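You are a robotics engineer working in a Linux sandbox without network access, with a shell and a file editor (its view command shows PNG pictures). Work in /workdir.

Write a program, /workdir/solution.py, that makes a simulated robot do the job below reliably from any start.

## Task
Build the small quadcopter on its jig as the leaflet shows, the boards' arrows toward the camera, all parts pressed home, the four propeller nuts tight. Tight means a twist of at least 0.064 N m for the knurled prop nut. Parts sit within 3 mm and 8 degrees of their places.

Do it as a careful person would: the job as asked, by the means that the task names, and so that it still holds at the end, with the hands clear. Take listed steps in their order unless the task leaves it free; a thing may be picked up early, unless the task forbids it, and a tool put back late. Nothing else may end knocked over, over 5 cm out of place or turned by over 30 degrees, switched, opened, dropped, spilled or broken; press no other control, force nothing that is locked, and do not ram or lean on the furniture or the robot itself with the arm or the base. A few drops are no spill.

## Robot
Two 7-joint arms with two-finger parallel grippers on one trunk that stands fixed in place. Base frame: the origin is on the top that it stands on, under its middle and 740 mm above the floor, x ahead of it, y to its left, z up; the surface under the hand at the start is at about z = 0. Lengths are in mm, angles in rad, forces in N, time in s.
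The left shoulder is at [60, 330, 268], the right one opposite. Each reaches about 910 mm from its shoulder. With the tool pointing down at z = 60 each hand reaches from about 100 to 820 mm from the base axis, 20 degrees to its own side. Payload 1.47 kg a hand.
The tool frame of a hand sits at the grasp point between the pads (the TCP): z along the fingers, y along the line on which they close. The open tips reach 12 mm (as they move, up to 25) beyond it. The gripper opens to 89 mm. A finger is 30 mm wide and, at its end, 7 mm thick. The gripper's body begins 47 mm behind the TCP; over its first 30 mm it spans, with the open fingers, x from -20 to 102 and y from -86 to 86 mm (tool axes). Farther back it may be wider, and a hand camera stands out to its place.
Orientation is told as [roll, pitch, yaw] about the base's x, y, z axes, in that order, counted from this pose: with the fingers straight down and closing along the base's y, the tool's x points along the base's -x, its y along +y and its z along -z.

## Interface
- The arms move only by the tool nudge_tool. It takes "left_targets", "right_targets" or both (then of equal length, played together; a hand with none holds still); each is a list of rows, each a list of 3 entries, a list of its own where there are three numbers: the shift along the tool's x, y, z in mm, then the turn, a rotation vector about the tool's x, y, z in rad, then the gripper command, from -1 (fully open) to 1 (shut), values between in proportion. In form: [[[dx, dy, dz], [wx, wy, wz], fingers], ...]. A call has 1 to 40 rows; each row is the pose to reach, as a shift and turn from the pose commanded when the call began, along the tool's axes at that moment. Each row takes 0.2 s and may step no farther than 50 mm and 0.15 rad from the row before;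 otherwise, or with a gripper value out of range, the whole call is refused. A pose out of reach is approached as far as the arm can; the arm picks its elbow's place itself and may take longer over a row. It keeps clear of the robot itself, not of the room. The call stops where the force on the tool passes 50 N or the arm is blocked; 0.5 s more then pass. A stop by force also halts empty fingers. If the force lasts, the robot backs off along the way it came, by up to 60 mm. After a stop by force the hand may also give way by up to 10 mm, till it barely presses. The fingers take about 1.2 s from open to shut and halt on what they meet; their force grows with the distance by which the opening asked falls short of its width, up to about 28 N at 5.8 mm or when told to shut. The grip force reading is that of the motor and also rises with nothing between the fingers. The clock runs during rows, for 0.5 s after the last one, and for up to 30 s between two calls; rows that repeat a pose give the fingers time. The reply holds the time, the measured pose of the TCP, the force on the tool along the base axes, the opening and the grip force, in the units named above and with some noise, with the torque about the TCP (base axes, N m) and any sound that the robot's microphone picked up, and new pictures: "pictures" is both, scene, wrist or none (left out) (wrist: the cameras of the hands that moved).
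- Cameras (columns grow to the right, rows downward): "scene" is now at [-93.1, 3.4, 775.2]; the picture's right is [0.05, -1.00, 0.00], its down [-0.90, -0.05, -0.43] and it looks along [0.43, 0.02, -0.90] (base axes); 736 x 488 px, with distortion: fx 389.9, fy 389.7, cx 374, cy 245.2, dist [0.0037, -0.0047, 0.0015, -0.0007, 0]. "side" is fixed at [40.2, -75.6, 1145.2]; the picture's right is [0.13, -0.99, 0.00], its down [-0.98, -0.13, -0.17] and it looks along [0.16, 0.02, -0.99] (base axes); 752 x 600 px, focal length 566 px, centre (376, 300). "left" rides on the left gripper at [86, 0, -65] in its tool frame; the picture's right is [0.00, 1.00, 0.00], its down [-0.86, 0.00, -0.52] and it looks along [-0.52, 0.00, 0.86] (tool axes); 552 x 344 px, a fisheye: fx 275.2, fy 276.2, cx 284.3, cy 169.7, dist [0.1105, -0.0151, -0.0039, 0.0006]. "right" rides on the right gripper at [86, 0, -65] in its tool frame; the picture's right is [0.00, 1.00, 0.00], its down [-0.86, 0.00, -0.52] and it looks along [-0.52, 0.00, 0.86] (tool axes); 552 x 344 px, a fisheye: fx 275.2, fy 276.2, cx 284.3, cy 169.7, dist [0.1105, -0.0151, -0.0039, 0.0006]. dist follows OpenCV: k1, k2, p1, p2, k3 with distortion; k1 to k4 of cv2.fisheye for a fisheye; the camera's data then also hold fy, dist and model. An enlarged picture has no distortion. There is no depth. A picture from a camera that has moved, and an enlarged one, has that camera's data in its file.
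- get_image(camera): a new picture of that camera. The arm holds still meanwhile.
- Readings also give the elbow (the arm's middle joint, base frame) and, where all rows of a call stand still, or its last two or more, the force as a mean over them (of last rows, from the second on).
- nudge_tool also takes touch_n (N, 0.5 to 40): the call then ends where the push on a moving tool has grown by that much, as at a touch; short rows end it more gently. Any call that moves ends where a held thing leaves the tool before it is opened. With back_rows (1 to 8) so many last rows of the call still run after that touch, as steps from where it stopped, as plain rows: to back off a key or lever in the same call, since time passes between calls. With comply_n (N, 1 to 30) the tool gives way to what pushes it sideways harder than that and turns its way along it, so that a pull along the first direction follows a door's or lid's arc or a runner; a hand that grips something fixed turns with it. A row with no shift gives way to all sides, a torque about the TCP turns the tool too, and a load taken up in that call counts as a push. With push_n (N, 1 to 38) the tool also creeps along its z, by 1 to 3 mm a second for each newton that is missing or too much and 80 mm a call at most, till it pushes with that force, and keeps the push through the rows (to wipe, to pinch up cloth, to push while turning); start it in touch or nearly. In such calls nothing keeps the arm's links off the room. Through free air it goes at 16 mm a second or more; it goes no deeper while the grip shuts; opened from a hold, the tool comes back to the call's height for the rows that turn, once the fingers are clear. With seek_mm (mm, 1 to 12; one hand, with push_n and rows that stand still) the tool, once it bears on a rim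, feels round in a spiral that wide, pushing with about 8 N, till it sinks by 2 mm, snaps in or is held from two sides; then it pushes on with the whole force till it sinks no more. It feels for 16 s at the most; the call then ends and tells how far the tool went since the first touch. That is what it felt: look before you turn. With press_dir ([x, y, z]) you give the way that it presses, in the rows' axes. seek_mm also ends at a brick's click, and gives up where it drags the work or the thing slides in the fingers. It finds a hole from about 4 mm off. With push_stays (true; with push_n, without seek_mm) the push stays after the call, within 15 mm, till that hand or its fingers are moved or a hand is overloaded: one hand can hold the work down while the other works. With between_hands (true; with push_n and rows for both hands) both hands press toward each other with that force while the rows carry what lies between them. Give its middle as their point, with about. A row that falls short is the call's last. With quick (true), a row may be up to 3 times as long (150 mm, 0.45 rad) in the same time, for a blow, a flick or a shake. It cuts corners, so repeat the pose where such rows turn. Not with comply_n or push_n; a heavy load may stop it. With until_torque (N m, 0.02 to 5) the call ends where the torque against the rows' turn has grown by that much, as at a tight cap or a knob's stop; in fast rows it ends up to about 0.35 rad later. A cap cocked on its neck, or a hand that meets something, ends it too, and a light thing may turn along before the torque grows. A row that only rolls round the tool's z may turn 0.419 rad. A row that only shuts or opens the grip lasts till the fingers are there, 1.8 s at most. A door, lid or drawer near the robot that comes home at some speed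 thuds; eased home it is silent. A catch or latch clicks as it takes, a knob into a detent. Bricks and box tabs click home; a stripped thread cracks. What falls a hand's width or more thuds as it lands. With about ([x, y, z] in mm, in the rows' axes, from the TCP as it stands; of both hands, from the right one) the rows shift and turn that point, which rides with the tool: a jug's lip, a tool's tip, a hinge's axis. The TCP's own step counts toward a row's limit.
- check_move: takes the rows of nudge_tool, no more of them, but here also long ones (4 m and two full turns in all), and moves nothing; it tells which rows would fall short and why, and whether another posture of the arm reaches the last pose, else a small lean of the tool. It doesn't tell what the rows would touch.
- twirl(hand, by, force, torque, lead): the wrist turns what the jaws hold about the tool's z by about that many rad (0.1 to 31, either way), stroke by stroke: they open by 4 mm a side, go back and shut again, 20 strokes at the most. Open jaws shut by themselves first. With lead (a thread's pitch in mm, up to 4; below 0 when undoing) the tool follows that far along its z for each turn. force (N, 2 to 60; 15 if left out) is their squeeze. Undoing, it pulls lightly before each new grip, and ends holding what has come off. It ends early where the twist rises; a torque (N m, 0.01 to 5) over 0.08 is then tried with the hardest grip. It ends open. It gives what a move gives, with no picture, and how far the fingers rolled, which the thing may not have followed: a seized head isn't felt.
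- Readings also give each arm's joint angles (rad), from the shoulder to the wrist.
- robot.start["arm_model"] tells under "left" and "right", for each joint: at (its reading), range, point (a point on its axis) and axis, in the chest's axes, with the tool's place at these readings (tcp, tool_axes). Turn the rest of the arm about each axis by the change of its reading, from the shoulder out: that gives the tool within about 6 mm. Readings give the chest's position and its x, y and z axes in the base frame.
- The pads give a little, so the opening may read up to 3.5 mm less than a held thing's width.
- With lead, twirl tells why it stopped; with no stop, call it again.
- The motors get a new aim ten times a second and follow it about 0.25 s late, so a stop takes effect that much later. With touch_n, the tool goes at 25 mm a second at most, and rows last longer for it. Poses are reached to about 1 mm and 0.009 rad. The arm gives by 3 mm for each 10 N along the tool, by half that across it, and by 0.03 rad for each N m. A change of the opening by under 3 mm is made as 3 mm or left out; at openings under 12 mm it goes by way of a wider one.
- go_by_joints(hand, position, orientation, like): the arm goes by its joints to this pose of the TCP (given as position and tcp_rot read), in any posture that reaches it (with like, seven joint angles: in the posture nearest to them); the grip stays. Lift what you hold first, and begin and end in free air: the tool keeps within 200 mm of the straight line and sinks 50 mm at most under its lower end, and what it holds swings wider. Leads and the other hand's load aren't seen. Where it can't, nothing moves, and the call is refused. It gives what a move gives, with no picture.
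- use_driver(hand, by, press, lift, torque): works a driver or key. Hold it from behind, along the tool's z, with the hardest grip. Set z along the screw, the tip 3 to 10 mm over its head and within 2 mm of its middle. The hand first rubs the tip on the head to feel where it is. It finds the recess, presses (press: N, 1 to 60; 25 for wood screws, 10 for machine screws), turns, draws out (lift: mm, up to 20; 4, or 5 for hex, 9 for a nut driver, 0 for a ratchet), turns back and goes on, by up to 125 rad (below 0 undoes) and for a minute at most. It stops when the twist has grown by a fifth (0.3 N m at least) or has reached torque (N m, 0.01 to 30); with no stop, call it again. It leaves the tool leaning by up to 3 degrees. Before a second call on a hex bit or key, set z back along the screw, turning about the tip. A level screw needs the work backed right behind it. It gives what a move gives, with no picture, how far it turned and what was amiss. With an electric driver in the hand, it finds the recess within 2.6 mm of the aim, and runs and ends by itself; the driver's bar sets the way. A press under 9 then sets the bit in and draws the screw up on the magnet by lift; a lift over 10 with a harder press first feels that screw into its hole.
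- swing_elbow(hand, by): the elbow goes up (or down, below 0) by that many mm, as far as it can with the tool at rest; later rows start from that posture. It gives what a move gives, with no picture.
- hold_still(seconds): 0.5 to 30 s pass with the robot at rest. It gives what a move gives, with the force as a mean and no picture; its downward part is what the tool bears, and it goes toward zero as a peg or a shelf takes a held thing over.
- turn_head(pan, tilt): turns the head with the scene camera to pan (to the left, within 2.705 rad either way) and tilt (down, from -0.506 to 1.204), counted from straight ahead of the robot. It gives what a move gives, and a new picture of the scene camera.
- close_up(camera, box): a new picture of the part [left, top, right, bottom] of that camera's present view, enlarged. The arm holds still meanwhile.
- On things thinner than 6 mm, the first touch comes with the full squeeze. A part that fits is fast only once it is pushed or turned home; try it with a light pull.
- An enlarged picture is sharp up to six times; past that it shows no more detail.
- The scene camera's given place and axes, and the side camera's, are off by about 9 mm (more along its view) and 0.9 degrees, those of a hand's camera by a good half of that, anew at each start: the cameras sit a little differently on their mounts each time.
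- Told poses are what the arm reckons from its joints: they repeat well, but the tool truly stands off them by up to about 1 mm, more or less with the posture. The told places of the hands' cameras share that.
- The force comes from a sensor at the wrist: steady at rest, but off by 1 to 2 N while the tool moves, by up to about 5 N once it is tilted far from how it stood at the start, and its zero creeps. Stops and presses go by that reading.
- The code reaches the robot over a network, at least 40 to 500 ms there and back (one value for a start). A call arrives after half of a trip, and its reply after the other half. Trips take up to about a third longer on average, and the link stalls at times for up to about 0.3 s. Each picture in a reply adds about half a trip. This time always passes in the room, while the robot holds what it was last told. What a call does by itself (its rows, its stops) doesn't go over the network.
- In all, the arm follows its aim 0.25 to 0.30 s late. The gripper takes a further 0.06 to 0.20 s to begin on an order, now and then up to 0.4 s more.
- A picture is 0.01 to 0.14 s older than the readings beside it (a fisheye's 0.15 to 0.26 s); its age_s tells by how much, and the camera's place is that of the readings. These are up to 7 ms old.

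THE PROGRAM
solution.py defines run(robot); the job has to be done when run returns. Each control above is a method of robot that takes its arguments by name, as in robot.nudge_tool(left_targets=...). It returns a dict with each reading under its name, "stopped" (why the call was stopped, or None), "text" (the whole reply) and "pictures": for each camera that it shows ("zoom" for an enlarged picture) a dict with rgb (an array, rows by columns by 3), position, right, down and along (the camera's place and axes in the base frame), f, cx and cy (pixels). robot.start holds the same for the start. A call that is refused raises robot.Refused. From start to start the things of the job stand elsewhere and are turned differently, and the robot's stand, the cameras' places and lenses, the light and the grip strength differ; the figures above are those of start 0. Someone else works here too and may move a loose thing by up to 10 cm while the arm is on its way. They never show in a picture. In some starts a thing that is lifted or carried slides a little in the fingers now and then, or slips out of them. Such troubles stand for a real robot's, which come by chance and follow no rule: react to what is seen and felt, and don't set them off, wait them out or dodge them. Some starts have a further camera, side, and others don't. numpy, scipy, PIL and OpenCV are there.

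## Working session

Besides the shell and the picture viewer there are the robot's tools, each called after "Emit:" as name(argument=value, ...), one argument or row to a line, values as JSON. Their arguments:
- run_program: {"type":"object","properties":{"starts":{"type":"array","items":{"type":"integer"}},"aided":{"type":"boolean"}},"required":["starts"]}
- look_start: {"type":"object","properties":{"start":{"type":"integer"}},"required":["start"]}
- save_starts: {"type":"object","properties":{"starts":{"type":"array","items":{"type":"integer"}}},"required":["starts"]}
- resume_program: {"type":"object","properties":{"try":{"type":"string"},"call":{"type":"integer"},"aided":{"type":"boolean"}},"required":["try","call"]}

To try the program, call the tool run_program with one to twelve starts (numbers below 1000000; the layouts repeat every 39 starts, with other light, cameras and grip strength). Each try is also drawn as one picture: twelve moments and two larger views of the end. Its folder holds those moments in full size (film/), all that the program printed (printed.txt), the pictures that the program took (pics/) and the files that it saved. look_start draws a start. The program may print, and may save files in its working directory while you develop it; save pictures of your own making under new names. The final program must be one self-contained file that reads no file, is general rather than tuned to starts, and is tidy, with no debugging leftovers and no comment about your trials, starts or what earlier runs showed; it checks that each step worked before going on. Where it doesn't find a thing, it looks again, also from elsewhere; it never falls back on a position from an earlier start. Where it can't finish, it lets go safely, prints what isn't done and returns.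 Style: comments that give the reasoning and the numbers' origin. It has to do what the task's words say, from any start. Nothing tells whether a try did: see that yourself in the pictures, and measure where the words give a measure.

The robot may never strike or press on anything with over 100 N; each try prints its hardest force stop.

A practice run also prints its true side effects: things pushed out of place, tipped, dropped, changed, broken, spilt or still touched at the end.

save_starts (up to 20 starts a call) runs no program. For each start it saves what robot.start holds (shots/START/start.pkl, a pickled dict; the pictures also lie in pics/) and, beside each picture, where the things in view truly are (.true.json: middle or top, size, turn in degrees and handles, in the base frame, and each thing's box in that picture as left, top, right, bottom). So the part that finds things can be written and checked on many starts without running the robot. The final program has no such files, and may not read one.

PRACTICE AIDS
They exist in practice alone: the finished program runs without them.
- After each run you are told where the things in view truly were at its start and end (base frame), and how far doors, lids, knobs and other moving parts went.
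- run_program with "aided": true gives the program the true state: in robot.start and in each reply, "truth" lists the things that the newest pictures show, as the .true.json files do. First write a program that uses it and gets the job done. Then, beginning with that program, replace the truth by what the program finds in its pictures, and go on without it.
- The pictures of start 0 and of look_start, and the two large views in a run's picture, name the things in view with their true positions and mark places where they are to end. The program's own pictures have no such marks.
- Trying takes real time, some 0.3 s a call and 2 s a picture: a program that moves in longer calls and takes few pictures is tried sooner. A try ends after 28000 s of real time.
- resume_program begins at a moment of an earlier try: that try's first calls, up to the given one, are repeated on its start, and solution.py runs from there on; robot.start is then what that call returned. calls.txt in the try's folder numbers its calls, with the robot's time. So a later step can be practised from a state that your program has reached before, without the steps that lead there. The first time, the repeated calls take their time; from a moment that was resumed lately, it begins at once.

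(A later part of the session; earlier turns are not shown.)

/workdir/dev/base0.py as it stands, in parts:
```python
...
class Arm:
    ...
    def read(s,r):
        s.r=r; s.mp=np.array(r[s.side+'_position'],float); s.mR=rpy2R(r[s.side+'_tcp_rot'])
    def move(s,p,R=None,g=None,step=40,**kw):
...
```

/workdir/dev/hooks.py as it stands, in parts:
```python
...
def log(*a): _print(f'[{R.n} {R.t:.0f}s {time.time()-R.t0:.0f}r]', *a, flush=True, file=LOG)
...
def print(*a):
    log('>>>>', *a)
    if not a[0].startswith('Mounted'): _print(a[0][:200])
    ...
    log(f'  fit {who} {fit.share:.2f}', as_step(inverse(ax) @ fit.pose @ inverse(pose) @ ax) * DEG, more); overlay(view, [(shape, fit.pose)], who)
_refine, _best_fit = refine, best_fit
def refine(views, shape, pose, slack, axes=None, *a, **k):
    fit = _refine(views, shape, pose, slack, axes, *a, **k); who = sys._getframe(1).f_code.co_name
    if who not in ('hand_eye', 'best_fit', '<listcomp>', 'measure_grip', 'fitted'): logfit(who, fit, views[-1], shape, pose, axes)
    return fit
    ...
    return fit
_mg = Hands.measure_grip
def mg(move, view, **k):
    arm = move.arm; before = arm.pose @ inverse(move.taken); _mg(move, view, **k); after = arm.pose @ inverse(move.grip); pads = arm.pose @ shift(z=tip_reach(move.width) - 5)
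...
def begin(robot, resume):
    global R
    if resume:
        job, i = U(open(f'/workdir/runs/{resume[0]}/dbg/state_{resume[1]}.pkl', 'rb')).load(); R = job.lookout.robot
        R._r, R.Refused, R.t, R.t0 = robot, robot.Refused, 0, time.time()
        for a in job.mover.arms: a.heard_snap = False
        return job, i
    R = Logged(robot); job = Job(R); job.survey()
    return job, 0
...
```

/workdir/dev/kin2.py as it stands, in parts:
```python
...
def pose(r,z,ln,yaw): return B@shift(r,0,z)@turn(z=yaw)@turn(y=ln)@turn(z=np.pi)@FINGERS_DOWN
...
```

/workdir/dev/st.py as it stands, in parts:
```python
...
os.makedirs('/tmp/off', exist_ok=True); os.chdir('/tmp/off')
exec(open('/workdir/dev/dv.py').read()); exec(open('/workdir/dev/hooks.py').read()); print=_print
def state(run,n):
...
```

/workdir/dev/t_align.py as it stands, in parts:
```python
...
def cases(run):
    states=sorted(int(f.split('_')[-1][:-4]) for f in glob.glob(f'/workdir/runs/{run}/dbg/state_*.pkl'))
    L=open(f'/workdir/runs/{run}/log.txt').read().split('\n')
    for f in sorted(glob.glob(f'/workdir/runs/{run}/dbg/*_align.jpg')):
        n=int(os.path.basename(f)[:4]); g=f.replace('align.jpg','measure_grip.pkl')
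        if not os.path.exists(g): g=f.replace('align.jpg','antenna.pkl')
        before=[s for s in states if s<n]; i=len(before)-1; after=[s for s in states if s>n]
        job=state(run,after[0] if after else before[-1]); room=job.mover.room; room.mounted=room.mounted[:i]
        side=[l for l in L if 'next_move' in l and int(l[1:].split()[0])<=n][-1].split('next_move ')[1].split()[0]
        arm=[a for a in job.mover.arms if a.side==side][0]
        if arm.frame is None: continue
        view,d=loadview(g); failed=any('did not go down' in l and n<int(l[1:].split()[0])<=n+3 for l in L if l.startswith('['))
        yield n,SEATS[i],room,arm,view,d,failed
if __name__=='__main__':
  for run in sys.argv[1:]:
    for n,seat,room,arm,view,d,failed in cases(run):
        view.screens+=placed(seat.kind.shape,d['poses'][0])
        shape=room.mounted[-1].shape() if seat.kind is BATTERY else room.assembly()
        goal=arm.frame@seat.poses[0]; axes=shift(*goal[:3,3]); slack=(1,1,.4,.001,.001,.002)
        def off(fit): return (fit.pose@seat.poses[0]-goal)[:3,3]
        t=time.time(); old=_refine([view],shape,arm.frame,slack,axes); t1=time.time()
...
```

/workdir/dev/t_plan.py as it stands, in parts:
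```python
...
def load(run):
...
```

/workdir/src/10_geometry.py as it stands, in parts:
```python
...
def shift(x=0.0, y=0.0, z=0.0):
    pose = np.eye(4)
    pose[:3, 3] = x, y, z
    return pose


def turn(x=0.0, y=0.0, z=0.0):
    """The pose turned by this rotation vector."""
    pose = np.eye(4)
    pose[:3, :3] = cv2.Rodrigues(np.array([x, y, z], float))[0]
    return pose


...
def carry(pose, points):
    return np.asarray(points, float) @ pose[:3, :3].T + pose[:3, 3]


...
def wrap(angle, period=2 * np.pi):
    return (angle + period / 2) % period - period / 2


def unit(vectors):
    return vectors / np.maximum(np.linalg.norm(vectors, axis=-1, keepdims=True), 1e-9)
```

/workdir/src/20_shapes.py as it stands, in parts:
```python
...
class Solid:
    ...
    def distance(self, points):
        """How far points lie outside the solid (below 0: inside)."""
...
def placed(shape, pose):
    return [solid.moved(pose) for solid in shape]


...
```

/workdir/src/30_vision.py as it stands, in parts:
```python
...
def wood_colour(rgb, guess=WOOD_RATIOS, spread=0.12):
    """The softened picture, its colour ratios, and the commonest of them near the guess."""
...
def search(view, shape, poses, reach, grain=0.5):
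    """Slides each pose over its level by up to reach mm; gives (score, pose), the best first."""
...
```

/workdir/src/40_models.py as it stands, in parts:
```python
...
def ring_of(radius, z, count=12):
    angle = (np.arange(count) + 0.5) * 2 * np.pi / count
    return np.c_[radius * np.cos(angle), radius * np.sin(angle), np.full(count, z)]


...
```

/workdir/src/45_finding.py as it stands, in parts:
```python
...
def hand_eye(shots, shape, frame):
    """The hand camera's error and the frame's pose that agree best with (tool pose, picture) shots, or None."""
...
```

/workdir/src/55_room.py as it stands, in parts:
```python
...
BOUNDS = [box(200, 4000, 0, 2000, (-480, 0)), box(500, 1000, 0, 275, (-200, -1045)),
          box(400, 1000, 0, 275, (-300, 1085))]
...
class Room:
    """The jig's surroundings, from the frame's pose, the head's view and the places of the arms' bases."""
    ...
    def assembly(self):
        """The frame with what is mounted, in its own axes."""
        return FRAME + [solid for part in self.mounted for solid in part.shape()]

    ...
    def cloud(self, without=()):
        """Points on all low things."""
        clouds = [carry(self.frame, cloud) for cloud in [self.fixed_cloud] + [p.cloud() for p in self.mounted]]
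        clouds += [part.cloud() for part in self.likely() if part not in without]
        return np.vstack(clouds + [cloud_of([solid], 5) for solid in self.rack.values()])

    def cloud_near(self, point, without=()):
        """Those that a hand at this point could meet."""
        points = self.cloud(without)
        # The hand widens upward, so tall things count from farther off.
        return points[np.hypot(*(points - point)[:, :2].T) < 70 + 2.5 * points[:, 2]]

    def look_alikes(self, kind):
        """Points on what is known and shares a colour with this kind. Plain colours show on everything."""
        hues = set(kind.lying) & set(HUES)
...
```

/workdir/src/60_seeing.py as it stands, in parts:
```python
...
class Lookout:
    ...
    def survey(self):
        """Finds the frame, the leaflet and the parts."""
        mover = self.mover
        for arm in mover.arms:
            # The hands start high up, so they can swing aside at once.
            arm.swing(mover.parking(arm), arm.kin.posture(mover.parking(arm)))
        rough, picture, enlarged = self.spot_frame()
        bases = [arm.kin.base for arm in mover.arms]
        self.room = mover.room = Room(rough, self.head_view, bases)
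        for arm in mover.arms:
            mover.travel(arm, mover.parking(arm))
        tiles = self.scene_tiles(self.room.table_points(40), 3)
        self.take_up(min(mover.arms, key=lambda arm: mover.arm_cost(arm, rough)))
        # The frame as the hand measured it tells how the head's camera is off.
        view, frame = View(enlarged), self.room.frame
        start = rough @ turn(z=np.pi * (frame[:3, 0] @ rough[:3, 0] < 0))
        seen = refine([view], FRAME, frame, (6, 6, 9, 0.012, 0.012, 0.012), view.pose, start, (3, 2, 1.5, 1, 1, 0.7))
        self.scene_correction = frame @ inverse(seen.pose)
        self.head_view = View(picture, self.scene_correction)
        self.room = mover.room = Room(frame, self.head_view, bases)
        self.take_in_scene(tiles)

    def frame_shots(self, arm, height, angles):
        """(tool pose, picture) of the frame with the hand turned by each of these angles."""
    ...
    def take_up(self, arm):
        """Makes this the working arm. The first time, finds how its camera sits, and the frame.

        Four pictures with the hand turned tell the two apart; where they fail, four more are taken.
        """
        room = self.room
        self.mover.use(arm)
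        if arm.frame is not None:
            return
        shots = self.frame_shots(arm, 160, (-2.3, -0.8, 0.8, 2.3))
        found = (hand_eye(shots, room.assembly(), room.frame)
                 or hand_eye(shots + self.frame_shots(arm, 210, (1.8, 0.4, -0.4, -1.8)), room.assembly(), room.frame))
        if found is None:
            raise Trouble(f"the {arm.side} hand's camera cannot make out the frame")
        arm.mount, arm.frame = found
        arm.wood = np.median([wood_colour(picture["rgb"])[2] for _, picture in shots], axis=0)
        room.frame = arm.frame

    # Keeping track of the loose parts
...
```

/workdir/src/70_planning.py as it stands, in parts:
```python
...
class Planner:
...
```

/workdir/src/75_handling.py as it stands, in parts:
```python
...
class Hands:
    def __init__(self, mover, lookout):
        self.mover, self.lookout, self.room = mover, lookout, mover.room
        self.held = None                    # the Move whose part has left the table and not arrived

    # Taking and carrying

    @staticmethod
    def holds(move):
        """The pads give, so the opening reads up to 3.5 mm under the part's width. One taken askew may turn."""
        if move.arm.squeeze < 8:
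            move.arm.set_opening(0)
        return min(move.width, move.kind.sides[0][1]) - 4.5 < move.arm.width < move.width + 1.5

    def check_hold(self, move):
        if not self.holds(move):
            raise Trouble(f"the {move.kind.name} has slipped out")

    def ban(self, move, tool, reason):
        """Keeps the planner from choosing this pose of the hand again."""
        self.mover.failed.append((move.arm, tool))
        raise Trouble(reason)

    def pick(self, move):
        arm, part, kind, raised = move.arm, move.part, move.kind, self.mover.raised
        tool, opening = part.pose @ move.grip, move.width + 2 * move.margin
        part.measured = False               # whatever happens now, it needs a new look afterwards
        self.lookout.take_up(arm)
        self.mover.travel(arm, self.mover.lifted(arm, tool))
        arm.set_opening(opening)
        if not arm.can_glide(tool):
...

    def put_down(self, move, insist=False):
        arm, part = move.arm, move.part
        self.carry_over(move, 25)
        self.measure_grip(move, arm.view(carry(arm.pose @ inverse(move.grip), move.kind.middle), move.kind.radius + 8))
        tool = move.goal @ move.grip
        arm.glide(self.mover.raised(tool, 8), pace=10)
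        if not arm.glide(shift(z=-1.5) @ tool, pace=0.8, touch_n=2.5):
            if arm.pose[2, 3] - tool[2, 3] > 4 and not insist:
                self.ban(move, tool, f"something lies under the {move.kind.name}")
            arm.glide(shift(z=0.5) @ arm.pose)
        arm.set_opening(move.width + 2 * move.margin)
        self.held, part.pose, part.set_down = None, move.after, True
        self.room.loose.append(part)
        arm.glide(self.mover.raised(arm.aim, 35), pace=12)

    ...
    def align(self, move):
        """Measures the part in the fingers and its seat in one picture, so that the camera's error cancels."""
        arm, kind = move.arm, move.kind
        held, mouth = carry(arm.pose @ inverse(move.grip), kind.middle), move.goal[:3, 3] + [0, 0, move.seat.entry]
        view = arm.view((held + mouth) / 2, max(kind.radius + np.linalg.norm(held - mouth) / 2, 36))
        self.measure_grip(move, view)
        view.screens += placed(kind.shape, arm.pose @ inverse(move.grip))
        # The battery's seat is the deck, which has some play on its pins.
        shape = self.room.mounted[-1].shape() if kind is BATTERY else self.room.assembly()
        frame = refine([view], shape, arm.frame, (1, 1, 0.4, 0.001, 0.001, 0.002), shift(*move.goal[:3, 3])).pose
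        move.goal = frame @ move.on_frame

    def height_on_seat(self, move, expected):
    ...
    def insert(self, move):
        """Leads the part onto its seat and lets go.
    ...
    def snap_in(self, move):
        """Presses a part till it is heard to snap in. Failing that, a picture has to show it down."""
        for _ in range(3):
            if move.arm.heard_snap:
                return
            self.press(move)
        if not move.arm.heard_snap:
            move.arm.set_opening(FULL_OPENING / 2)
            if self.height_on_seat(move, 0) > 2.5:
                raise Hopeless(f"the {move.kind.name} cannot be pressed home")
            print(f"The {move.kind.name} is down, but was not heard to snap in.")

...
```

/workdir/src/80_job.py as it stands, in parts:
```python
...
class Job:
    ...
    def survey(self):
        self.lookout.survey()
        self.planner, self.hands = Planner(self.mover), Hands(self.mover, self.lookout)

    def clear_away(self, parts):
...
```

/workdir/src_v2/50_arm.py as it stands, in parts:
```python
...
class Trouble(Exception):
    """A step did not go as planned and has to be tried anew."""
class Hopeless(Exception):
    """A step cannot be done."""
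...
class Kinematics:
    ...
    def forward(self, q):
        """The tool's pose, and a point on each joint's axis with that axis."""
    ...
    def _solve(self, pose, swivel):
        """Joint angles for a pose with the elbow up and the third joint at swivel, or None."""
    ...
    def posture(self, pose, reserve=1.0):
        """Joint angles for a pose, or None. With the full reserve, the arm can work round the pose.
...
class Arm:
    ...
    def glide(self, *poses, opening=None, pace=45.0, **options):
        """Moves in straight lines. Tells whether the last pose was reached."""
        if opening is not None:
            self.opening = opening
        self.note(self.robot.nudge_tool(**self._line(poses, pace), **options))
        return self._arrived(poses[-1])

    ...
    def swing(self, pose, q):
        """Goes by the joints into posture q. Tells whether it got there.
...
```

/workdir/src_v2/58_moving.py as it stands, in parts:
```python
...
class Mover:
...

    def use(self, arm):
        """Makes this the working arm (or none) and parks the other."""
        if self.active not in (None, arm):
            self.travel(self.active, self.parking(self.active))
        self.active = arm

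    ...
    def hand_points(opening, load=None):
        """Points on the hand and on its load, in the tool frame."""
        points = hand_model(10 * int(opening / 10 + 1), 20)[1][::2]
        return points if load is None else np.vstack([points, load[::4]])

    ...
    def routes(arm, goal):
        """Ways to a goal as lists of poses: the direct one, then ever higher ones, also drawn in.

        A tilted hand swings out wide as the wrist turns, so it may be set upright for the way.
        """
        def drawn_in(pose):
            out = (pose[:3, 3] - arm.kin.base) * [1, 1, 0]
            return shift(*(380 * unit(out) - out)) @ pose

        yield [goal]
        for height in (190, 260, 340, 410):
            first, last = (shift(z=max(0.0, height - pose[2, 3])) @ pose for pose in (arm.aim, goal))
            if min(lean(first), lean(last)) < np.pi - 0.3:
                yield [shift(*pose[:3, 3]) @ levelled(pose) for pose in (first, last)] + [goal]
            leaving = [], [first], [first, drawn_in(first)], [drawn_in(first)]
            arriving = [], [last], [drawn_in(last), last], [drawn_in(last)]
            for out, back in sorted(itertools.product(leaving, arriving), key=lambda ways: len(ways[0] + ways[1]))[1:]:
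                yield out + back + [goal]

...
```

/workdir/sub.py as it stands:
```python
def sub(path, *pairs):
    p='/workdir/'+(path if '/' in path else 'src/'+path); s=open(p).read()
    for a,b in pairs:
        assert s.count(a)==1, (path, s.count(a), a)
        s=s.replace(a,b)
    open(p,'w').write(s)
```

```bash
cd /workdir && cat > /tmp/p3.py <<'EOF'
import sys; sys.path.insert(0,'/workdir')
from sub import sub
sub('58_moving.py',
('''    def use(self, arm):
''','''    @staticmethod
    def drawn_in(arm, pose):
        """The pose moved to 380 mm from the arm's base, where the hand can swing round clear of the wall."""
        out = (pose[:3, 3] - arm.kin.base) * [1, 1, 0]
        return shift(*(380 * unit(out) - out)) @ pose

    def stand_aside(self):
        """Parks both arms while the room is not known yet: high up and drawn in."""
        for arm in self.arms:
            parking = self.parking(arm)
            arm.glide(self.drawn_in(arm, shift(z=(parking - arm.aim)[2, 3]) @ arm.aim))
            arm.swing(parking, arm.kin.posture(parking))
        self.active = None

    def use(self, arm):
'''),
('''    @staticmethod
    def routes(arm, goal):
''','''    def routes(self, arm, goal):
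'''),
('''        def drawn_in(pose):
            out = (pose[:3, 3] - arm.kin.base) * [1, 1, 0]
            return shift(*(380 * unit(out) - out)) @ pose

        yield [goal]
''','''        yield [goal]
'''),
('''            leaving = [], [first], [first, drawn_in(first)], [drawn_in(first)]
            arriving = [], [last], [drawn_in(last), last], [drawn_in(last)]
''','''            leaving = [], [first], [first, self.drawn_in(arm, first)], [self.drawn_in(arm, first)]
            arriving = [], [last], [self.drawn_in(arm, last), last], [self.drawn_in(arm, last)]
'''))
sub('60_seeing.py',
('''        for arm in mover.arms:
            # The hands start high up, so they can swing aside at once.
            arm.swing(mover.parking(arm), arm.kin.posture(mover.parking(arm)))
''','''        mover.stand_aside()
'''),
('''        if arm.frame is not None:
            return
        shots = self.frame_shots(arm, 160, (-2.3, -0.8, 0.8, 2.3))
        found = (hand_eye(shots, room.assembly(), room.frame)
                 or hand_eye(shots + self.frame_shots(arm, 210, (1.8, 0.4, -0.4, -1.8)), room.assembly(), room.frame))
        if found is None:
            raise Trouble(f"the {arm.side} hand's camera cannot make out the frame")
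        arm.mount, arm.frame = found
        arm.wood = np.median([wood_colour(picture["rgb"])[2] for _, picture in shots], axis=0)
        room.frame = arm.frame
''','''        if arm.frame is None:
            shots, shape = self.frame_shots(arm, 160, (-2.3, -0.8, 0.8, 2.3)), room.assembly()
            found = (hand_eye(shots, shape, room.frame)
                     or hand_eye(shots + self.frame_shots(arm, 210, (1.8, 0.4, -0.4, -1.8)), shape, room.frame))
            if found is None:
                raise Trouble(f"the {arm.side} hand's camera cannot make out the frame")
            arm.mount, arm.frame = found
            arm.wood = np.median([wood_colour(picture["rgb"])[2] for _, picture in shots], axis=0)
        room.frame = arm.frame
'''))
sub('55_room.py',
('''        """Those that a hand at this point could meet."""
        points = self.cloud(without)
        # The hand widens upward, so tall things count from farther off.
        return points[np.hypot(*(points - point)[:, :2].T) < 70 + 2.5 * points[:, 2]]
''','''        """Those that a hand at this point could meet."""
        points = self.cloud(without)
        apart = np.hypot(*(points - point)[:, :2].T)
        # The hand widens upward, so tall things count from farther off. Beyond that only
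        # the camera of a tilted hand comes low, for which every fifth point will do.
        return np.vstack([points[apart < 70 + 2.5 * points[:, 2]], points[apart < 190][::5]])
'''))
sub('75_handling.py',
('''    def put_down(self, move, insist=False):
        arm, part = move.arm, move.part
''','''    def put_down(self, move, insist=False):
        """Sets the part on the table. One that has swung in the fingers touches some millimetres early."""
        arm, part = move.arm, move.part
'''),
('''            if arm.pose[2, 3] - tool[2, 3] > 4 and not insist:
                self.ban(move, tool, f"something lies under the {move.kind.name}")
            arm.glide(shift(z=0.5) @ arm.pose)
''','''            early = arm.pose[2, 3] - tool[2, 3]
            if early > 7 and not insist:
                self.ban(move, tool, f"something lies under the {move.kind.name}")
            part.fallen |= early > 3
            arm.glide(shift(z=0.5) @ arm.pose)
'''),
('''        frame = refine([view], shape, arm.frame, (1, 1, 0.4, 0.001, 0.001, 0.002), shift(*move.goal[:3, 3])).pose
        move.goal = frame @ move.on_frame
''','''        # A rim has two edges a millimetre apart, and a fit may catch on the wrong one; so several are made.
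        starts = [shift(*aside) @ arm.frame for aside in ((0, 0, 0), *ring_of(1.2, 0, 4))]
        starts += [pose for _, pose in search(view, shape, [arm.frame], 3, 0.3)]
        fits = [refine([view], shape, arm.frame, (1, 1, 0.4, 0.001, 0.001, 0.002), shift(*move.goal[:3, 3]), start,
                       reaches=(1, 0.6, 0.4, 0.4)) for start in starts]
        move.goal = max(fits, key=lambda fit: fit.share).pose @ move.on_frame
'''))
sub('80_job.py',
('''        self.lookout.survey()
        self.planner, self.hands = Planner(self.mover), Hands(self.mover, self.lookout)
''','''        for _ in range(3):
            try:
                self.lookout.survey()
                self.planner, self.hands = Planner(self.mover), Hands(self.mover, self.lookout)
                return
            except Trouble as trouble:
                print(f"Looking round anew: {trouble}.")
        raise Hopeless("the workplace cannot be made out")
'''))
sub('dev/hooks.py',
('''_mg = Hands.measure_grip
''','''_align = Hands.align
def align(s, move):
    before = move.arm.frame @ move.on_frame; _align(s, move); log('  align', (move.goal - before)[:3, 3], 'shares', np.round(SHARES[-6:], 2))
Hands.align = align
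_mg = Hands.measure_grip
'''),
('''who = sys._getframe(1).f_code.co_name
    if who not in ('hand_eye', 'best_fit', '<listcomp>', 'measure_grip', 'fitted')''','''who = sys._getframe(1).f_code.co_name; SHARES.append(fit.share)
    if who not in ('hand_eye', 'best_fit', '<listcomp>', 'measure_grip', 'fitted', 'align')'''),
('''_refine, _best_fit = refine, best_fit
''','''_refine, _best_fit, SHARES = refine, best_fit, []
'''))
EOF
python3 /tmp/p3.py && cat > dev/t_start2.py <<'EOF'
exec(open('/workdir/dev/st.py').read())
F=pickle.load(open('/workdir/dev/frames.pkl','rb'))
find_leaflet=lambda v,t: t@shift(-199)
class Stub:
    Refused=Exception
for s in [*range(39),93]:
    st=Stub(); st.start=pickle.load(open(f'/workdir/shots/{s}/start.pkl','rb')); m=Mover(st); f=F[s%39].copy()
    f=shift(*f[:2,3],21.4)@turn(z=np.radians(167.3)); room=Room(f,None,[a.kin.base for a in m.arms]); out=[]
    wall=placed(BOUNDS,room.table)+room.leaflet
    for a in m.arms:
        park=m.parking(a); p=m.drawn_in(a,shift(z=(park-a.aim)[2,3])@a.aim)
        q=a.kin._solve(p,a.q[2]); 
        if q is None: out.append('noIK'); continue
        q[6]=a.q[6]+wrap(q[6]-a.q[6]); q1=a.kin.posture(park); pts=m.hand_points(89)
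        path=[a.kin.forward(q+t*(q1-q))[0] for t in np.linspace(0,1,30)]
        out.append((round(min(w.distance(carry(T,pts)).min() for w in wall for T in path)), round(min(T[2,3] for T in path)), round(q[6],1)))
    print(s,out,end=';  ')
EOF
export OMP_NUM_THREADS=1 OPENBLAS_NUM_THREADS=1; python3 dev/t_start2.py | sed 's/np.float64//g'
```

```text
0 [(108, 399, (-2.4)), (101, 399, (-2.4))];  1 [(213, 399, (2.5)), (58, 399, (-2.4))];  2 [(111, 399, (-2.5)), (103, 399, (-2.4))];  3 [(108, 399, (-2.4)), (112, 399, (-2.6))];  4 [(107, 399, (-2.6)), (124, 399, (-2.4))];  5 [(203, 399, (2.6)), (51, 399, (-2.3))];  6 [(228, 399, (2.5)), (79, 399, (-2.3))];  7 [(212, 399, (2.8)), (74, 399, (-2.3))];  8 [(198, 399, (2.5)), (51, 399, (-2.3))];  9 [(216, 399, (2.6)), (57, 399, (-2.4))];  10 [(208, 399, (2.5)), (64, 399, (-2.3))];  11 [(204, 399, (2.5)), (78, 399, (-2.5))];  12 [(107, 399, (-2.6)), (111, 399, (2.6))];  13 [(231, 399, (2.4)), (85, 399, (-2.3))];  14 [(215, 399, (2.6)), (71, 399, (-2.3))];  15 [(197, 399, (2.6)), (54, 399, (-2.5))];  16 [(231, 399, (2.5)), (72, 399, (-2.3))];  17 [(200, 399, (2.6)), (62, 399, (-2.5))];  18 [(107, 399, (-2.5)), (113, 399, (2.6))];  19 [(105, 399, (-2.5)), (112, 399, (-2.7))];  20 [(216, 399, (2.5)), (58, 399, (-2.4))];  21 [(167, 399, (-2.3)), (86, 399, (-2.5))];  22 [(108, 399, (-2.7)), (117, 399, (-2.3))];  23 [(105, 399, (-2.4)), (90, 399, (-2.8))];  24 [(220, 399, (2.4)), (73, 399, (-2.5))];  25 [(215, 399, (2.6)), (55, 399, (-2.4))];  26 [(114, 399, (-2.9)), 'noIK'];  27 [(210, 399, (2.6)), (54, 399, (-2.3))];  28 [(107, 399, (-2.7)), (79, 399, (-2.5))];  29 [(144, 399, (-2.5)), 'noIK'];  30 [(108, 399, (-2.7)), (71, 399, (-2.4))];  31 [(206, 399, (2.5)), (54, 399, (-2.3))];  32 [(222, 399, (2.9)), (87, 399, (-2.3))];  33 [(114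, 399, (-2.6)), 'noIK'];  34 [(190, 399, (2.6)), (47, 399, (-2.3))];  35 [(240, 399, (2.6)), (89, 399, (-2.5))];  36 [(235, 399, (2.5)), (97, 399, (-2.4))];  37 [(204, 399, (2.7)), (60, 399, (-2.3))];  38 [(197, 399, (-2.9)), (59, 399, (-2.5))];  93 [(220, 399, (2.5)), (57, 399, (-2.6))];  
```

```bash
cd /workdir && ls && wc -l src/*.py && cat build.sh && ls runs | tail -15
```

```text
__pycache__
build.sh
dev
lg.sh
mont.py
pics
runs
shots
solution.py
src
src_v1
src_v2
start0
states
sub.py
t_tmp.py
tools_montage.py
truth.py
v
    80 src/10_geometry.py
   152 src/20_shapes.py
   265 src/30_vision.py
   248 src/40_models.py
   317 src/45_finding.py
   226 src/50_arm.py
   171 src/55_room.py
   141 src/58_moving.py
   304 src/60_seeing.py
   303 src/70_planning.py
   285 src/75_handling.py
    88 src/80_job.py
  2580 total
#!/bin/bash
# build.sh [extra dev file]  -> solution.py
cd /workdir; cat src/*.py $@ > solution.py; python3 -m py_compile solution.py
031_start2
031_start3
031_start4
031_start7
031_start8
032_start74
032_start76
032_start77
032_start82
032_start84
032_start86
032_start93
032_start94
032_start96
032_start98
```

```bash
cd /workdir && ./build.sh && cat src/58_moving.py src/80_job.py
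```

```text
# ---------------------------------------------------------------------------------------------
# Getting about. One arm works at a time, while the other waits aside.
# ---------------------------------------------------------------------------------------------

ARM_CHANGE_COST = 4


class Mover:
    def __init__(self, robot):
        self.arms = [Arm(robot, "left"), Arm(robot, "right")]
        self.active = None                  # the arm that is not parked
        self.room = None                    # known after the first look round
        self.failed = []                    # (arm, tool pose) that turned out not to work

    @staticmethod
    def parking(arm):
        """A pose high up beside the robot, out of the head's sight and the other arm's way."""
        side = np.sign(arm.kin.base[1])
        return shift(*(arm.kin.base + [-34, 430 * side, 400])) @ turn(z=0.05 * side) @ FINGERS_DOWN

    @staticmethod
    def drawn_in(arm, pose):
        """The pose moved to 380 mm from the arm's base, where the hand can swing round clear of the wall."""
        out = (pose[:3, 3] - arm.kin.base) * [1, 1, 0]
        return shift(*(380 * unit(out) - out)) @ pose

    def stand_aside(self):
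        """Parks both arms while the room is not known yet: high up and drawn in."""
        for arm in self.arms:
            parking = self.parking(arm)
            arm.glide(self.drawn_in(arm, shift(z=(parking - arm.aim)[2, 3]) @ arm.aim))
            arm.swing(parking, arm.kin.posture(parking))
        self.active = None

    def use(self, arm):
        """Makes this the working arm (or none) and parks the other."""
        if self.active not in (None, arm):
            self.travel(self.active, self.parking(self.active))
        self.active = arm

    @staticmethod
    def hand_points(opening, load=None):
        """Points on the hand and on its load, in the tool frame."""
        points = hand_model(10 * int(opening / 10 + 1), 20)[1][::2]
        return points if load is None else np.vstack([points, load[::4]])

    def raised(self, tool, height):
        """The pose that much higher. Close by the robot's body a tilted hand backs out along its fingers."""
        if min(solid.distance(tool[None, :3, 3])[0] for solid in self.room.plinths) < 70:
            return tool @ shift(z=height / tool[2, 2])
        return shift(z=height) @ tool

    def lifted(self, arm, tool, load=None):
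        """The pose above this one at which hand and load pass over all low things."""
        lowest = carry(tool, self.hand_points(arm.opening, load))[:, 2].min()
        return self.raised(tool, max(0.0, TALLEST_NEAR + 13 - lowest))

    def workable(self, arm, tool, opening):
        """Whether the arm can take this pose, with the fingers that far open, and rise from it."""
        for other, pose in self.failed:
            if (other is arm and np.linalg.norm((pose - tool)[:2, 3]) < 30
                    and np.linalg.norm(as_step(inverse(pose) @ tool)[3:]) < 0.5):
                return False
        poses = tool, self.lifted(arm, tool)
        if any(arm.kin.posture(pose) is None for pose in poses):
            return False
        # Near its body the robot has limits of its own, so it is asked.
        if min(solid.distance(carry(tool, [[0, 0, -60]]))[0] for solid in self.room.robot) > 120:
            return True
        between = [self.raised(tool, height) for height in (15, 45) if tool[2, 3] + height < poses[1][2, 3]]
        return all(arm.is_allowed(pose, opening) for pose in [*poses, *between])

    def arm_cost(self, arm, tool):
        """Changing arms and long turns take time; the ends of the reach and the other arm cramp it.

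        So does the head's pole, which the forearm passes at x = -85. An arm that has failed is liked less.
        """
        cost = 0.3 * abs(wrap(heading(tool) - heading(arm.aim))) if arm is self.active else ARM_CHANGE_COST
        forearm = np.linspace(arm.kin.base, tool[:3, 3], 12)
        cost += max(0, 190 - np.hypot(forearm[:, 0] + 85, forearm[:, 1]).min()) / 12
        cost += 2 * sum(other is arm for other, _ in self.failed)
        for other in self.arms:
            reach = np.hypot(*(tool[:3, 3] - other.kin.base)[:2])
            cost += max(0, 250 - reach) / 20 + max(0, reach - 620) / 25 if other is arm else max(0, 260 - reach) / 14
        return cost

    def routes(self, arm, goal):
        """Ways to a goal as lists of poses: the direct one, then ever higher ones, also drawn in.

        A tilted hand swings out wide as the wrist turns, so it may be set upright for the way.
        """
        yield [goal]
        for height in (190, 260, 340, 410):
            first, last = (shift(z=max(0.0, height - pose[2, 3])) @ pose for pose in (arm.aim, goal))
            if min(lean(first), lean(last)) < np.pi - 0.3:
                yield [shift(*pose[:3, 3]) @ levelled(pose) for pose in (first, last)] + [goal]
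            leaving = [], [first], [first, self.drawn_in(arm, first)], [self.drawn_in(arm, first)]
            arriving = [], [last], [self.drawn_in(arm, last), last], [self.drawn_in(arm, last)]
            for out, back in sorted(itertools.product(leaving, arriving), key=lambda ways: len(ways[0] + ways[1]))[1:]:
                yield out + back + [goal]

    def legs(self, arm, route, points, least):
        """(pose, posture) for each leg of a route, or None if it passes nearer to something than least.

        Short and upright legs go in a straight line and have no posture; the others go by the joints.
        """
        legs, here, now = [], arm.aim, arm.q
        shares = np.linspace(0.06, 0.94, 12)
        for pose in route:
            way, step = (pose - here)[:3, 3], as_step(inverse(here) @ pose)
            q = next((q for q in (arm.kin.posture(pose, reserve) for reserve in (1.0, 0.2)) if q is not None), None)
            if q is None:
                return None
            straight = np.linalg.norm(way[:2]) < 70 and np.linalg.norm(step[3:]) < 0.3 and abs(q[6] - now[6]) < 1.5
            passed = (here @ as_pose(share * step) if straight else arm.kin.forward(now + share * (q - now))[0]
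                      for share in shares)
            if any(self.room.clearance(carry(tool, points)) < least for tool in passed):
                return None
            if np.abs(step).max() > 1e-3:
                legs.append((pose, None if straight else q))
            here, now = pose, q
        return legs

    def travel(self, arm, goal, load=None):
        """Lifts the hand and brings it to a pose in free air."""
        start = self.lifted(arm, arm.aim, load)
        if start[2, 3] > arm.aim[2, 3] + 6 and not arm.glide(start, pace=30):
            raise Trouble(f"the {arm.side} hand was stopped on its way up")
        points = self.hand_points(arm.opening, load)
        # Where start or goal lie close to something, the way need not keep farther off than they do.
        least = min([8] + [self.room.clearance(carry(pose, points)) - 3 for pose in (arm.aim, goal)])
        plans = (self.legs(arm, route, points, least) for route in self.routes(arm, goal))
        for legs in itertools.islice((legs for legs in plans if legs is not None), 6):
            if all(arm.glide(pose) if q is None else arm.swing(pose, q) for pose, q in legs):
                return
            if arm.reply["stopped"]:
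                break
        self.failed.append((arm, goal))
        raise Trouble(f"the {arm.side} hand did not get through")




# ---------------------------------------------------------------------------------------------
# The job.
# ---------------------------------------------------------------------------------------------

class Job:
    def __init__(self, robot):
        self.mover = Mover(robot)
        self.lookout = Lookout(robot, self.mover)
        self.planner = self.hands = None

    def survey(self):
        for _ in range(3):
            try:
                self.lookout.survey()
                self.planner, self.hands = Planner(self.mover), Hands(self.mover, self.lookout)
                return
            except Trouble as trouble:
                print(f"Looking round anew: {trouble}.")
        raise Hopeless("the workplace cannot be made out")

    def clear_away(self, parts):
        """The move that takes the first of these parts that can be gripped to a free spot, or None."""
        moves = (self.planner.to_table(part, grips(part))
                 for part in map(self.lookout.examine, parts) for grips in (fetching_grips, turning_grips))
        return next(filter(None, moves), None)

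    def next_move(self, seat, attempt):
        """The next move toward having a part on this seat. What is in the way goes first."""
        planner = self.planner
        self.lookout.trace()
        move = self.clear_away(planner.crowding(seat))
        if move is None:
            part = self.lookout.find(seat.kind)
            leaning_on_it = [other for other in planner.neighbours(part, 2) if other.kind is ANTENNA]
            move = (self.clear_away(leaning_on_it) or planner.next_move(part, seat, attempt)
                    or self.clear_away(planner.neighbours(part, 40))
                    or (part.fallen and planner.to_table(part, snatching_grips(part))))
            if not move:
                part.measured, part.fallen, self.mover.failed = False, True, []
                raise Trouble(f"the {seat.kind.name} cannot be gripped")
        return move

    def bring(self, seat):
        """Brings a part onto a seat and gives that move."""
        self.mover.failed = []
        for attempt in range(20):
            try:
                move = self.next_move(seat, attempt)
                self.hands.pick(move)
                if move.seat:
                    self.hands.insert(move)
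                    return move
                self.hands.put_down(move)
            except Trouble as trouble:
                print(f"Trying anew: {trouble}.")
                self.hands.recover()
        raise Hopeless(f"the {seat.kind.name} cannot be brought to its seat")

    def mount(self, seat):
        move = self.bring(seat)
        if seat.kind.press:
            self.hands.snap_in(move)
        if seat.kind is NUT:
            self.hands.tighten(move)
        self.mover.room.mounted.append(Part(seat.kind, move.on_frame))

    def withdraw(self):
        """Sets down what is still held and parks the working arm."""
        if self.hands:
            self.hands.recover()
            self.mover.use(None)


def run(robot):
    job, to_do = Job(robot), list(SEATS)
    try:
        job.survey()
        while to_do:
            job.mount(to_do[0])
            print(f"Mounted: {to_do.pop(0).name}.")
    except (Trouble, Hopeless, robot.Refused) as reason:
        print(f"Stopping, since {reason}. Not done: {'; '.join(seat.name for seat in to_do)}.")
    try:
        job.withdraw()
    except (Trouble, robot.Refused) as reason:
        print(f"The hand is not parked, since {reason}.")
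```

```bash
cd /workdir && cat src/75_handling.py && python3 -m pyflakes solution.py 2>&1 | head
```

```text
# ---------------------------------------------------------------------------------------------
# Handling a part: every step is checked by the fingers, the wrist's force or a picture.
# ---------------------------------------------------------------------------------------------

TIGHT = 0.064               # N m, as the task asks
THREAD_PITCH = 0.8          # of the M5 shafts


class Hands:
    def __init__(self, mover, lookout):
        self.mover, self.lookout, self.room = mover, lookout, mover.room
        self.held = None                    # the Move whose part has left the table and not arrived

    # Taking and carrying

    @staticmethod
    def holds(move):
        """The pads give, so the opening reads up to 3.5 mm under the part's width. One taken askew may turn."""
        if move.arm.squeeze < 8:
            move.arm.set_opening(0)
        return min(move.width, move.kind.sides[0][1]) - 4.5 < move.arm.width < move.width + 1.5

    def check_hold(self, move):
        if not self.holds(move):
            raise Trouble(f"the {move.kind.name} has slipped out")

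    def ban(self, move, tool, reason):
        """Keeps the planner from choosing this pose of the hand again."""
        self.mover.failed.append((move.arm, tool))
        raise Trouble(reason)

    def pick(self, move):
        arm, part, kind, raised = move.arm, move.part, move.kind, self.mover.raised
        tool, opening = part.pose @ move.grip, move.width + 2 * move.margin
        part.measured = False               # whatever happens now, it needs a new look afterwards
        self.lookout.take_up(arm)
        self.mover.travel(arm, self.mover.lifted(arm, tool))
        arm.set_opening(opening)
        if not arm.can_glide(tool):
            self.ban(move, tool, f"the {arm.side} arm cannot get down to the {kind.name}")
        # A last look from just above, in the posture of the grasp, takes out the arm's own error
        # and shows whether someone has moved the part meanwhile.
        tips = carry(tool, hand_model(move.width, move.width)[1])[:, 2].min()
        rise = max(part.cloud()[:, 2].max(), 20) + 12 - tips
        if not arm.glide(raised(tool, rise), pace=25):
            self.ban(move, tool, f"the hand was stopped above the {kind.name}")
        view = arm.view(part.centre(), kind.radius + 8)
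        slope = 0.02 if kind is ANTENNA else 0.002
        slack = 1.5, 1.5, 0.2, slope, slope, 0.01 if period_of(kind, part.pose) else 0.001
        fit = best_fit(view, kind.shape, [part.pose], 4, slack, shift(*(part.pose @ sides_as_it_lies(part)[0])[:3, 3]))
        if fit.share < 0.4:
            raise Trouble(f"the {kind.name} has moved")
        part.pose = fit.pose
        tool = part.pose @ move.grip
        arm.glide(raised(tool, rise - 7), pace=10)
        if not arm.glide(tool, pace=2.5, touch_n=4):
            if arm.pose[2, 3] - tool[2, 3] > 2:
                part.fallen = True
                self.ban(move, tool, f"the fingers met something beside the {kind.name}")
            arm.glide(shift(z=1.0) @ arm.pose)
        arm.set_opening(0)
        if not self.holds(move):
            arm.set_opening(opening)
            part.fallen = True
            self.ban(move, tool, f"the fingers missed the {kind.name}")
        # The pads centre the part between them; along x and z it is where it lay.
        move.grip = move.taken = move.grip @ shift(*(inverse(tool) @ arm.pose)[:3, 3] * [1, 0, 1])
        self.room.remove(part)
        self.held = move
        arm.glide(raised(arm.aim, 14), pace=5)
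        self.check_hold(move)

    def carry_over(self, move, height):
        """Carries the part to that height above its goal."""
        arm, tool, load = move.arm, move.goal @ move.grip, carry(inverse(move.grip), move.kind.cloud)
        self.mover.travel(arm, self.mover.lifted(arm, tool, load), load)
        self.check_hold(move)
        arrived = arm.glide(self.mover.raised(tool, height), pace=5, touch_n=8)
        self.check_hold(move)
        if not arrived:
            self.ban(move, tool, f"the {move.kind.name} was stopped on its way down")

    @staticmethod
    def measure_grip(move, view):
        """Finds in a picture how the part sits in the fingers; it may have slid or swung there."""
        arm = move.arm
        pads, expected = arm.pose @ shift(z=tip_reach(move.width) - 5), arm.pose @ inverse(move.taken)
        poses = [shift(z=-drop) @ pads @ turn(y=swing) @ inverse(pads) @ expected
                 for drop in (0, 2, -2, 4, 7) for swing in (0, -0.07, 0.07, -0.15, 0.15, -0.23, 0.23)]
        if move.kind is ANTENNA:
            # Hanging by its head, it swings far more readily than it slides.
            fits = [refine([view], ANTENNA.shape, expected, (0.4, 0.5, 0.4, 0.01, 0.1, 0.002), pads, start)
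                    for start in poses[:21]]
            fit = max(fits, key=lambda fit: fit.share)
        else:
            fit = best_fit(view, move.kind.shape, poses, 3, (1.0, 0.5, 0.5, 0.004, 0.008, 0.005), pads)
            # A picture tells distance poorly. Unless the part has plainly slid, it is as deep in the fingers as before.
            middle, fingers = carry(fit.pose, move.kind.middle), pads[:3, 2]
            sight, slid = middle - view.eye, (middle - carry(expected, move.kind.middle)) @ fingers
            if abs(slid) < 2.5:
                fit = fit._replace(pose=shift(*-sight * slid / (sight @ fingers)) @ fit.pose)
        if fit.share > 0.4:
            move.grip = inverse(fit.pose) @ arm.pose

    # Setting down on the table

    def put_down(self, move, insist=False):
        """Sets the part on the table. One that has swung in the fingers touches some millimetres early."""
        arm, part = move.arm, move.part
        self.carry_over(move, 25)
        self.measure_grip(move, arm.view(carry(arm.pose @ inverse(move.grip), move.kind.middle), move.kind.radius + 8))
        tool = move.goal @ move.grip
        arm.glide(self.mover.raised(tool, 8), pace=10)
        if not arm.glide(shift(z=-1.5) @ tool, pace=0.8, touch_n=2.5):
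            early = arm.pose[2, 3] - tool[2, 3]
            if early > 7 and not insist:
                self.ban(move, tool, f"something lies under the {move.kind.name}")
            part.fallen |= early > 3
            arm.glide(shift(z=0.5) @ arm.pose)
        arm.set_opening(move.width + 2 * move.margin)
        self.held, part.pose, part.set_down = None, move.after, True
        self.room.loose.append(part)
        arm.glide(self.mover.raised(arm.aim, 35), pace=12)

    def recover(self):
        """Empties the hand after a trouble: puts the part back, or notes where it must have fallen."""
        move = self.held
        if move is None:
            return
        arm, part = move.arm, move.part
        arm.set_opening(0)
        if self.holds(move):
            move.goal = move.after = part.pose
            try:
                self.put_down(move, insist=True)
                return
            except Trouble:
                if self.holds(move):
                    raise
        print(f"The {move.kind.name} has fallen out of the fingers.")
        self.lookout.dropped = move.kind, carry(arm.pose @ inverse(move.grip), move.kind.middle) * [1, 1, 0]
        self.held, self.mover.failed = None, []

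    # Mounting

    def align(self, move):
        """Measures the part in the fingers and its seat in one picture, so that the camera's error cancels."""
        arm, kind = move.arm, move.kind
        held, mouth = carry(arm.pose @ inverse(move.grip), kind.middle), move.goal[:3, 3] + [0, 0, move.seat.entry]
        view = arm.view((held + mouth) / 2, max(kind.radius + np.linalg.norm(held - mouth) / 2, 36))
        self.measure_grip(move, view)
        view.screens += placed(kind.shape, arm.pose @ inverse(move.grip))
        # The battery's seat is the deck, which has some play on its pins.
        shape = self.room.mounted[-1].shape() if kind is BATTERY else self.room.assembly()
        # A rim has two edges a millimetre apart, and a fit may catch on the wrong one; so several are made.
        starts = [shift(*aside) @ arm.frame for aside in ((0, 0, 0), *ring_of(1.2, 0, 4))]
        starts += [pose for _, pose in search(view, shape, [arm.frame], 3, 0.3)]
        fits = [refine([view], shape, arm.frame, (1, 1, 0.4, 0.001, 0.001, 0.002), shift(*move.goal[:3, 3]), start,
                       reaches=(1, 0.6, 0.4, 0.4)) for start in starts]
        move.goal = max(fits, key=lambda fit: fit.share).pose @ move.on_frame

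    def height_on_seat(self, move, expected):
        """How far above its place a picture shows the part; inf if it does not show it there."""
        arm, kind = move.arm, move.kind
        view = arm.view(carry(move.goal, kind.middle), max(kind.radius + 10, 36))
        view.screens += placed(self.room.assembly(), move.goal @ inverse(move.on_frame))
        poses = [shift(z=height) @ move.goal for height in (expected, *np.arange(0, move.seat.entry + 2, 2.5))]
        fit = best_fit(view, kind.shape, poses, 1.5, (0.5, 0.5, 1.5, 0.01, 0.01, 0.03 if kind.period else 0.001))
        return fit.pose[2, 3] - move.goal[2, 3] if fit.share > 0.4 else np.inf

    def is_beside_seat(self, move):
        """The antenna can slide off its socket's rim and come down as far outside, 10 mm off its axis."""
        arm = move.arm
        if move.kind is not ANTENNA:
            return False
        view = arm.view(carry(move.goal, ANTENNA.middle), ANTENNA.radius + 12)
        view.screens += placed(self.room.assembly(), move.goal @ inverse(move.on_frame))
        self.measure_grip(move, view)
        return np.linalg.norm((arm.pose @ inverse(move.grip) - move.goal)[:2, 3]) > 5

    def clear_of(self, move, height):
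        """Lifts the open fingers till their tips are that high above the part's place."""
        rise = move.goal[2, 3] + height - move.arm.lowest()
        if rise > 1:
            move.arm.glide(shift(z=rise) @ move.arm.aim, pace=8)

    def insert(self, move):
        """Leads the part onto its seat and lets go.

        A picture is least sure along its sight, so further tries are shifted that way.
        """
        arm, seat, kind = move.arm, move.seat, move.kind
        self.carry_over(move, seat.entry + 14)
        for offset in (0, 1.1, -1.1, 0, 2.2, -2.2):
            self.align(move)
            tool = shift(*levelled(arm.aim)[:3, 0] * offset) @ move.goal @ move.grip
            arm.glide(shift(z=seat.entry + 3) @ tool, pace=5)
            arm.heard_snap = False
            # The arm gives under the push, so the aim lies deeper.
            if arm.glide(shift(z=-2 - 0.7 * seat.push) @ tool, pace=1.2, touch_n=seat.push):
                arm.glide(shift(z=arm.pose[2, 3] - tool[2, 3]) @ tool, pace=4)
            self.check_hold(move)
            if arm.pose[2, 3] - tool[2, 3] < seat.let_go and not self.is_beside_seat(move):
                arm.set_opening(move.width + 2 * RELEASE_MARGIN)
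                self.clear_of(move, kind.press[0] + 5.5 if kind.press else kind.cloud[:, 2].max() + 11)
                if self.height_on_seat(move, seat.rest) < seat.rest + 2.5:
                    self.held = None
                    return
                arm.glide(shift(z=seat.rest) @ tool, pace=2.5, touch_n=4)
                arm.set_opening(0)
            print(f"The {kind.name} did not go down; leading it on anew.")
            arm.glide(shift(z=seat.entry + 14) @ tool, pace=5)
            self.check_hold(move)
        raise Trouble(f"the {kind.name} does not go onto its seat")

    @staticmethod
    def upright_over(move, height, opening):
        """The tool's pose with the fingers straight down and their tips that high above the part's place."""
        aside = (move.goal @ inverse(move.on_frame))[:3, 0] * move.seat.aside
        return shift(*move.goal[:3, 3] + aside + [0, 0, height + tip_reach(opening)]) @ levelled(move.arm.aim)

    def press(self, move):
        """Presses the part with the fingertips, harder step by step, till it snaps past its catch.

        The catches take 17 to 28 N. The arm gives on a slant, so each step takes back the drift.
        """
        arm = move.arm
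        ready, home = (self.upright_over(move, height, 0) for height in move.kind.press)
        arm.glide(shift(z=max(5.5, arm.lowest() - move.goal[2, 3] - move.kind.press[0])) @ ready, pace=15)
        arm.glide(ready, pace=5)
        arm.set_opening(0)
        arm.glide(shift(z=5.5) @ home, pace=3)
        idle, aim = arm.force, home
        for _ in range(12):
            push = arm.force - idle
            aim = shift(*(home - arm.pose)[:2, 3] + 0.15 * push[:2], -np.clip((40 - push[2]) / 5, 1.5, 3.5)) @ aim
            arm.glide(aim, pace=1.5)
            left = arm.pose[2, 3] - home[2, 3]
            if arm.heard_snap or arm.reply["stopped"] or (arm.force - idle)[2] > 36 or left < -3:
                break
        arm.glide(shift(z=left) @ home, pace=4)
        if arm.width > 5:
            arm.set_opening(move.width + 2 * RELEASE_MARGIN)
        arm.glide(shift(z=6.5) @ ready, pace=5)

    def snap_in(self, move):
        """Presses a part till it is heard to snap in. Failing that, a picture has to show it down."""
        for _ in range(3):
            if move.arm.heard_snap:
                return
            self.press(move)
        if not move.arm.heard_snap:
            move.arm.set_opening(FULL_OPENING / 2)
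            if self.height_on_seat(move, 0) > 2.5:
                raise Hopeless(f"the {move.kind.name} cannot be pressed home")
            print(f"The {move.kind.name} is down, but was not heard to snap in.")

    def bears_twist(self, move):
        """Turns a nut on in small steps with the hardest grip. Tells whether it took the twist asked for."""
        arm = move.arm
        idle = arm.twist
        arm.set_opening(0)
        for _ in range(16):
            # A step adds 0.02 to 0.1 N m on a nut that is down.
            arm.glide(*[arm.aim @ turn(z=0.012)] * 3)
            if arm.twist - idle > 1.3 * TIGHT:
                break
        tight = arm.twist - idle > 1.3 * TIGHT
        arm.set_opening(move.width + 8)
        return tight

    def tighten(self, move):
        """Tightens a nut. The fingers follow the thread and start anew each time, to stay off the blades."""
        arm = move.arm
        for _ in range(6):
            arm.glide(self.upright_over(move, 6.5, move.width), opening=move.width + 8, pace=8)
            if arm.twirl(by=31, force=15, torque=1.17 * TIGHT, lead=THREAD_PITCH):
                arm.glide(self.upright_over(move, 4, move.width), pace=8)
                if self.bears_twist(move):
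                    self.clear_of(move, 25)
                    if self.height_on_seat(move, 0) < 2.5:
                        return
        raise Hopeless("the nut does not run down tight")
python3.13: No module named pyflakes
```

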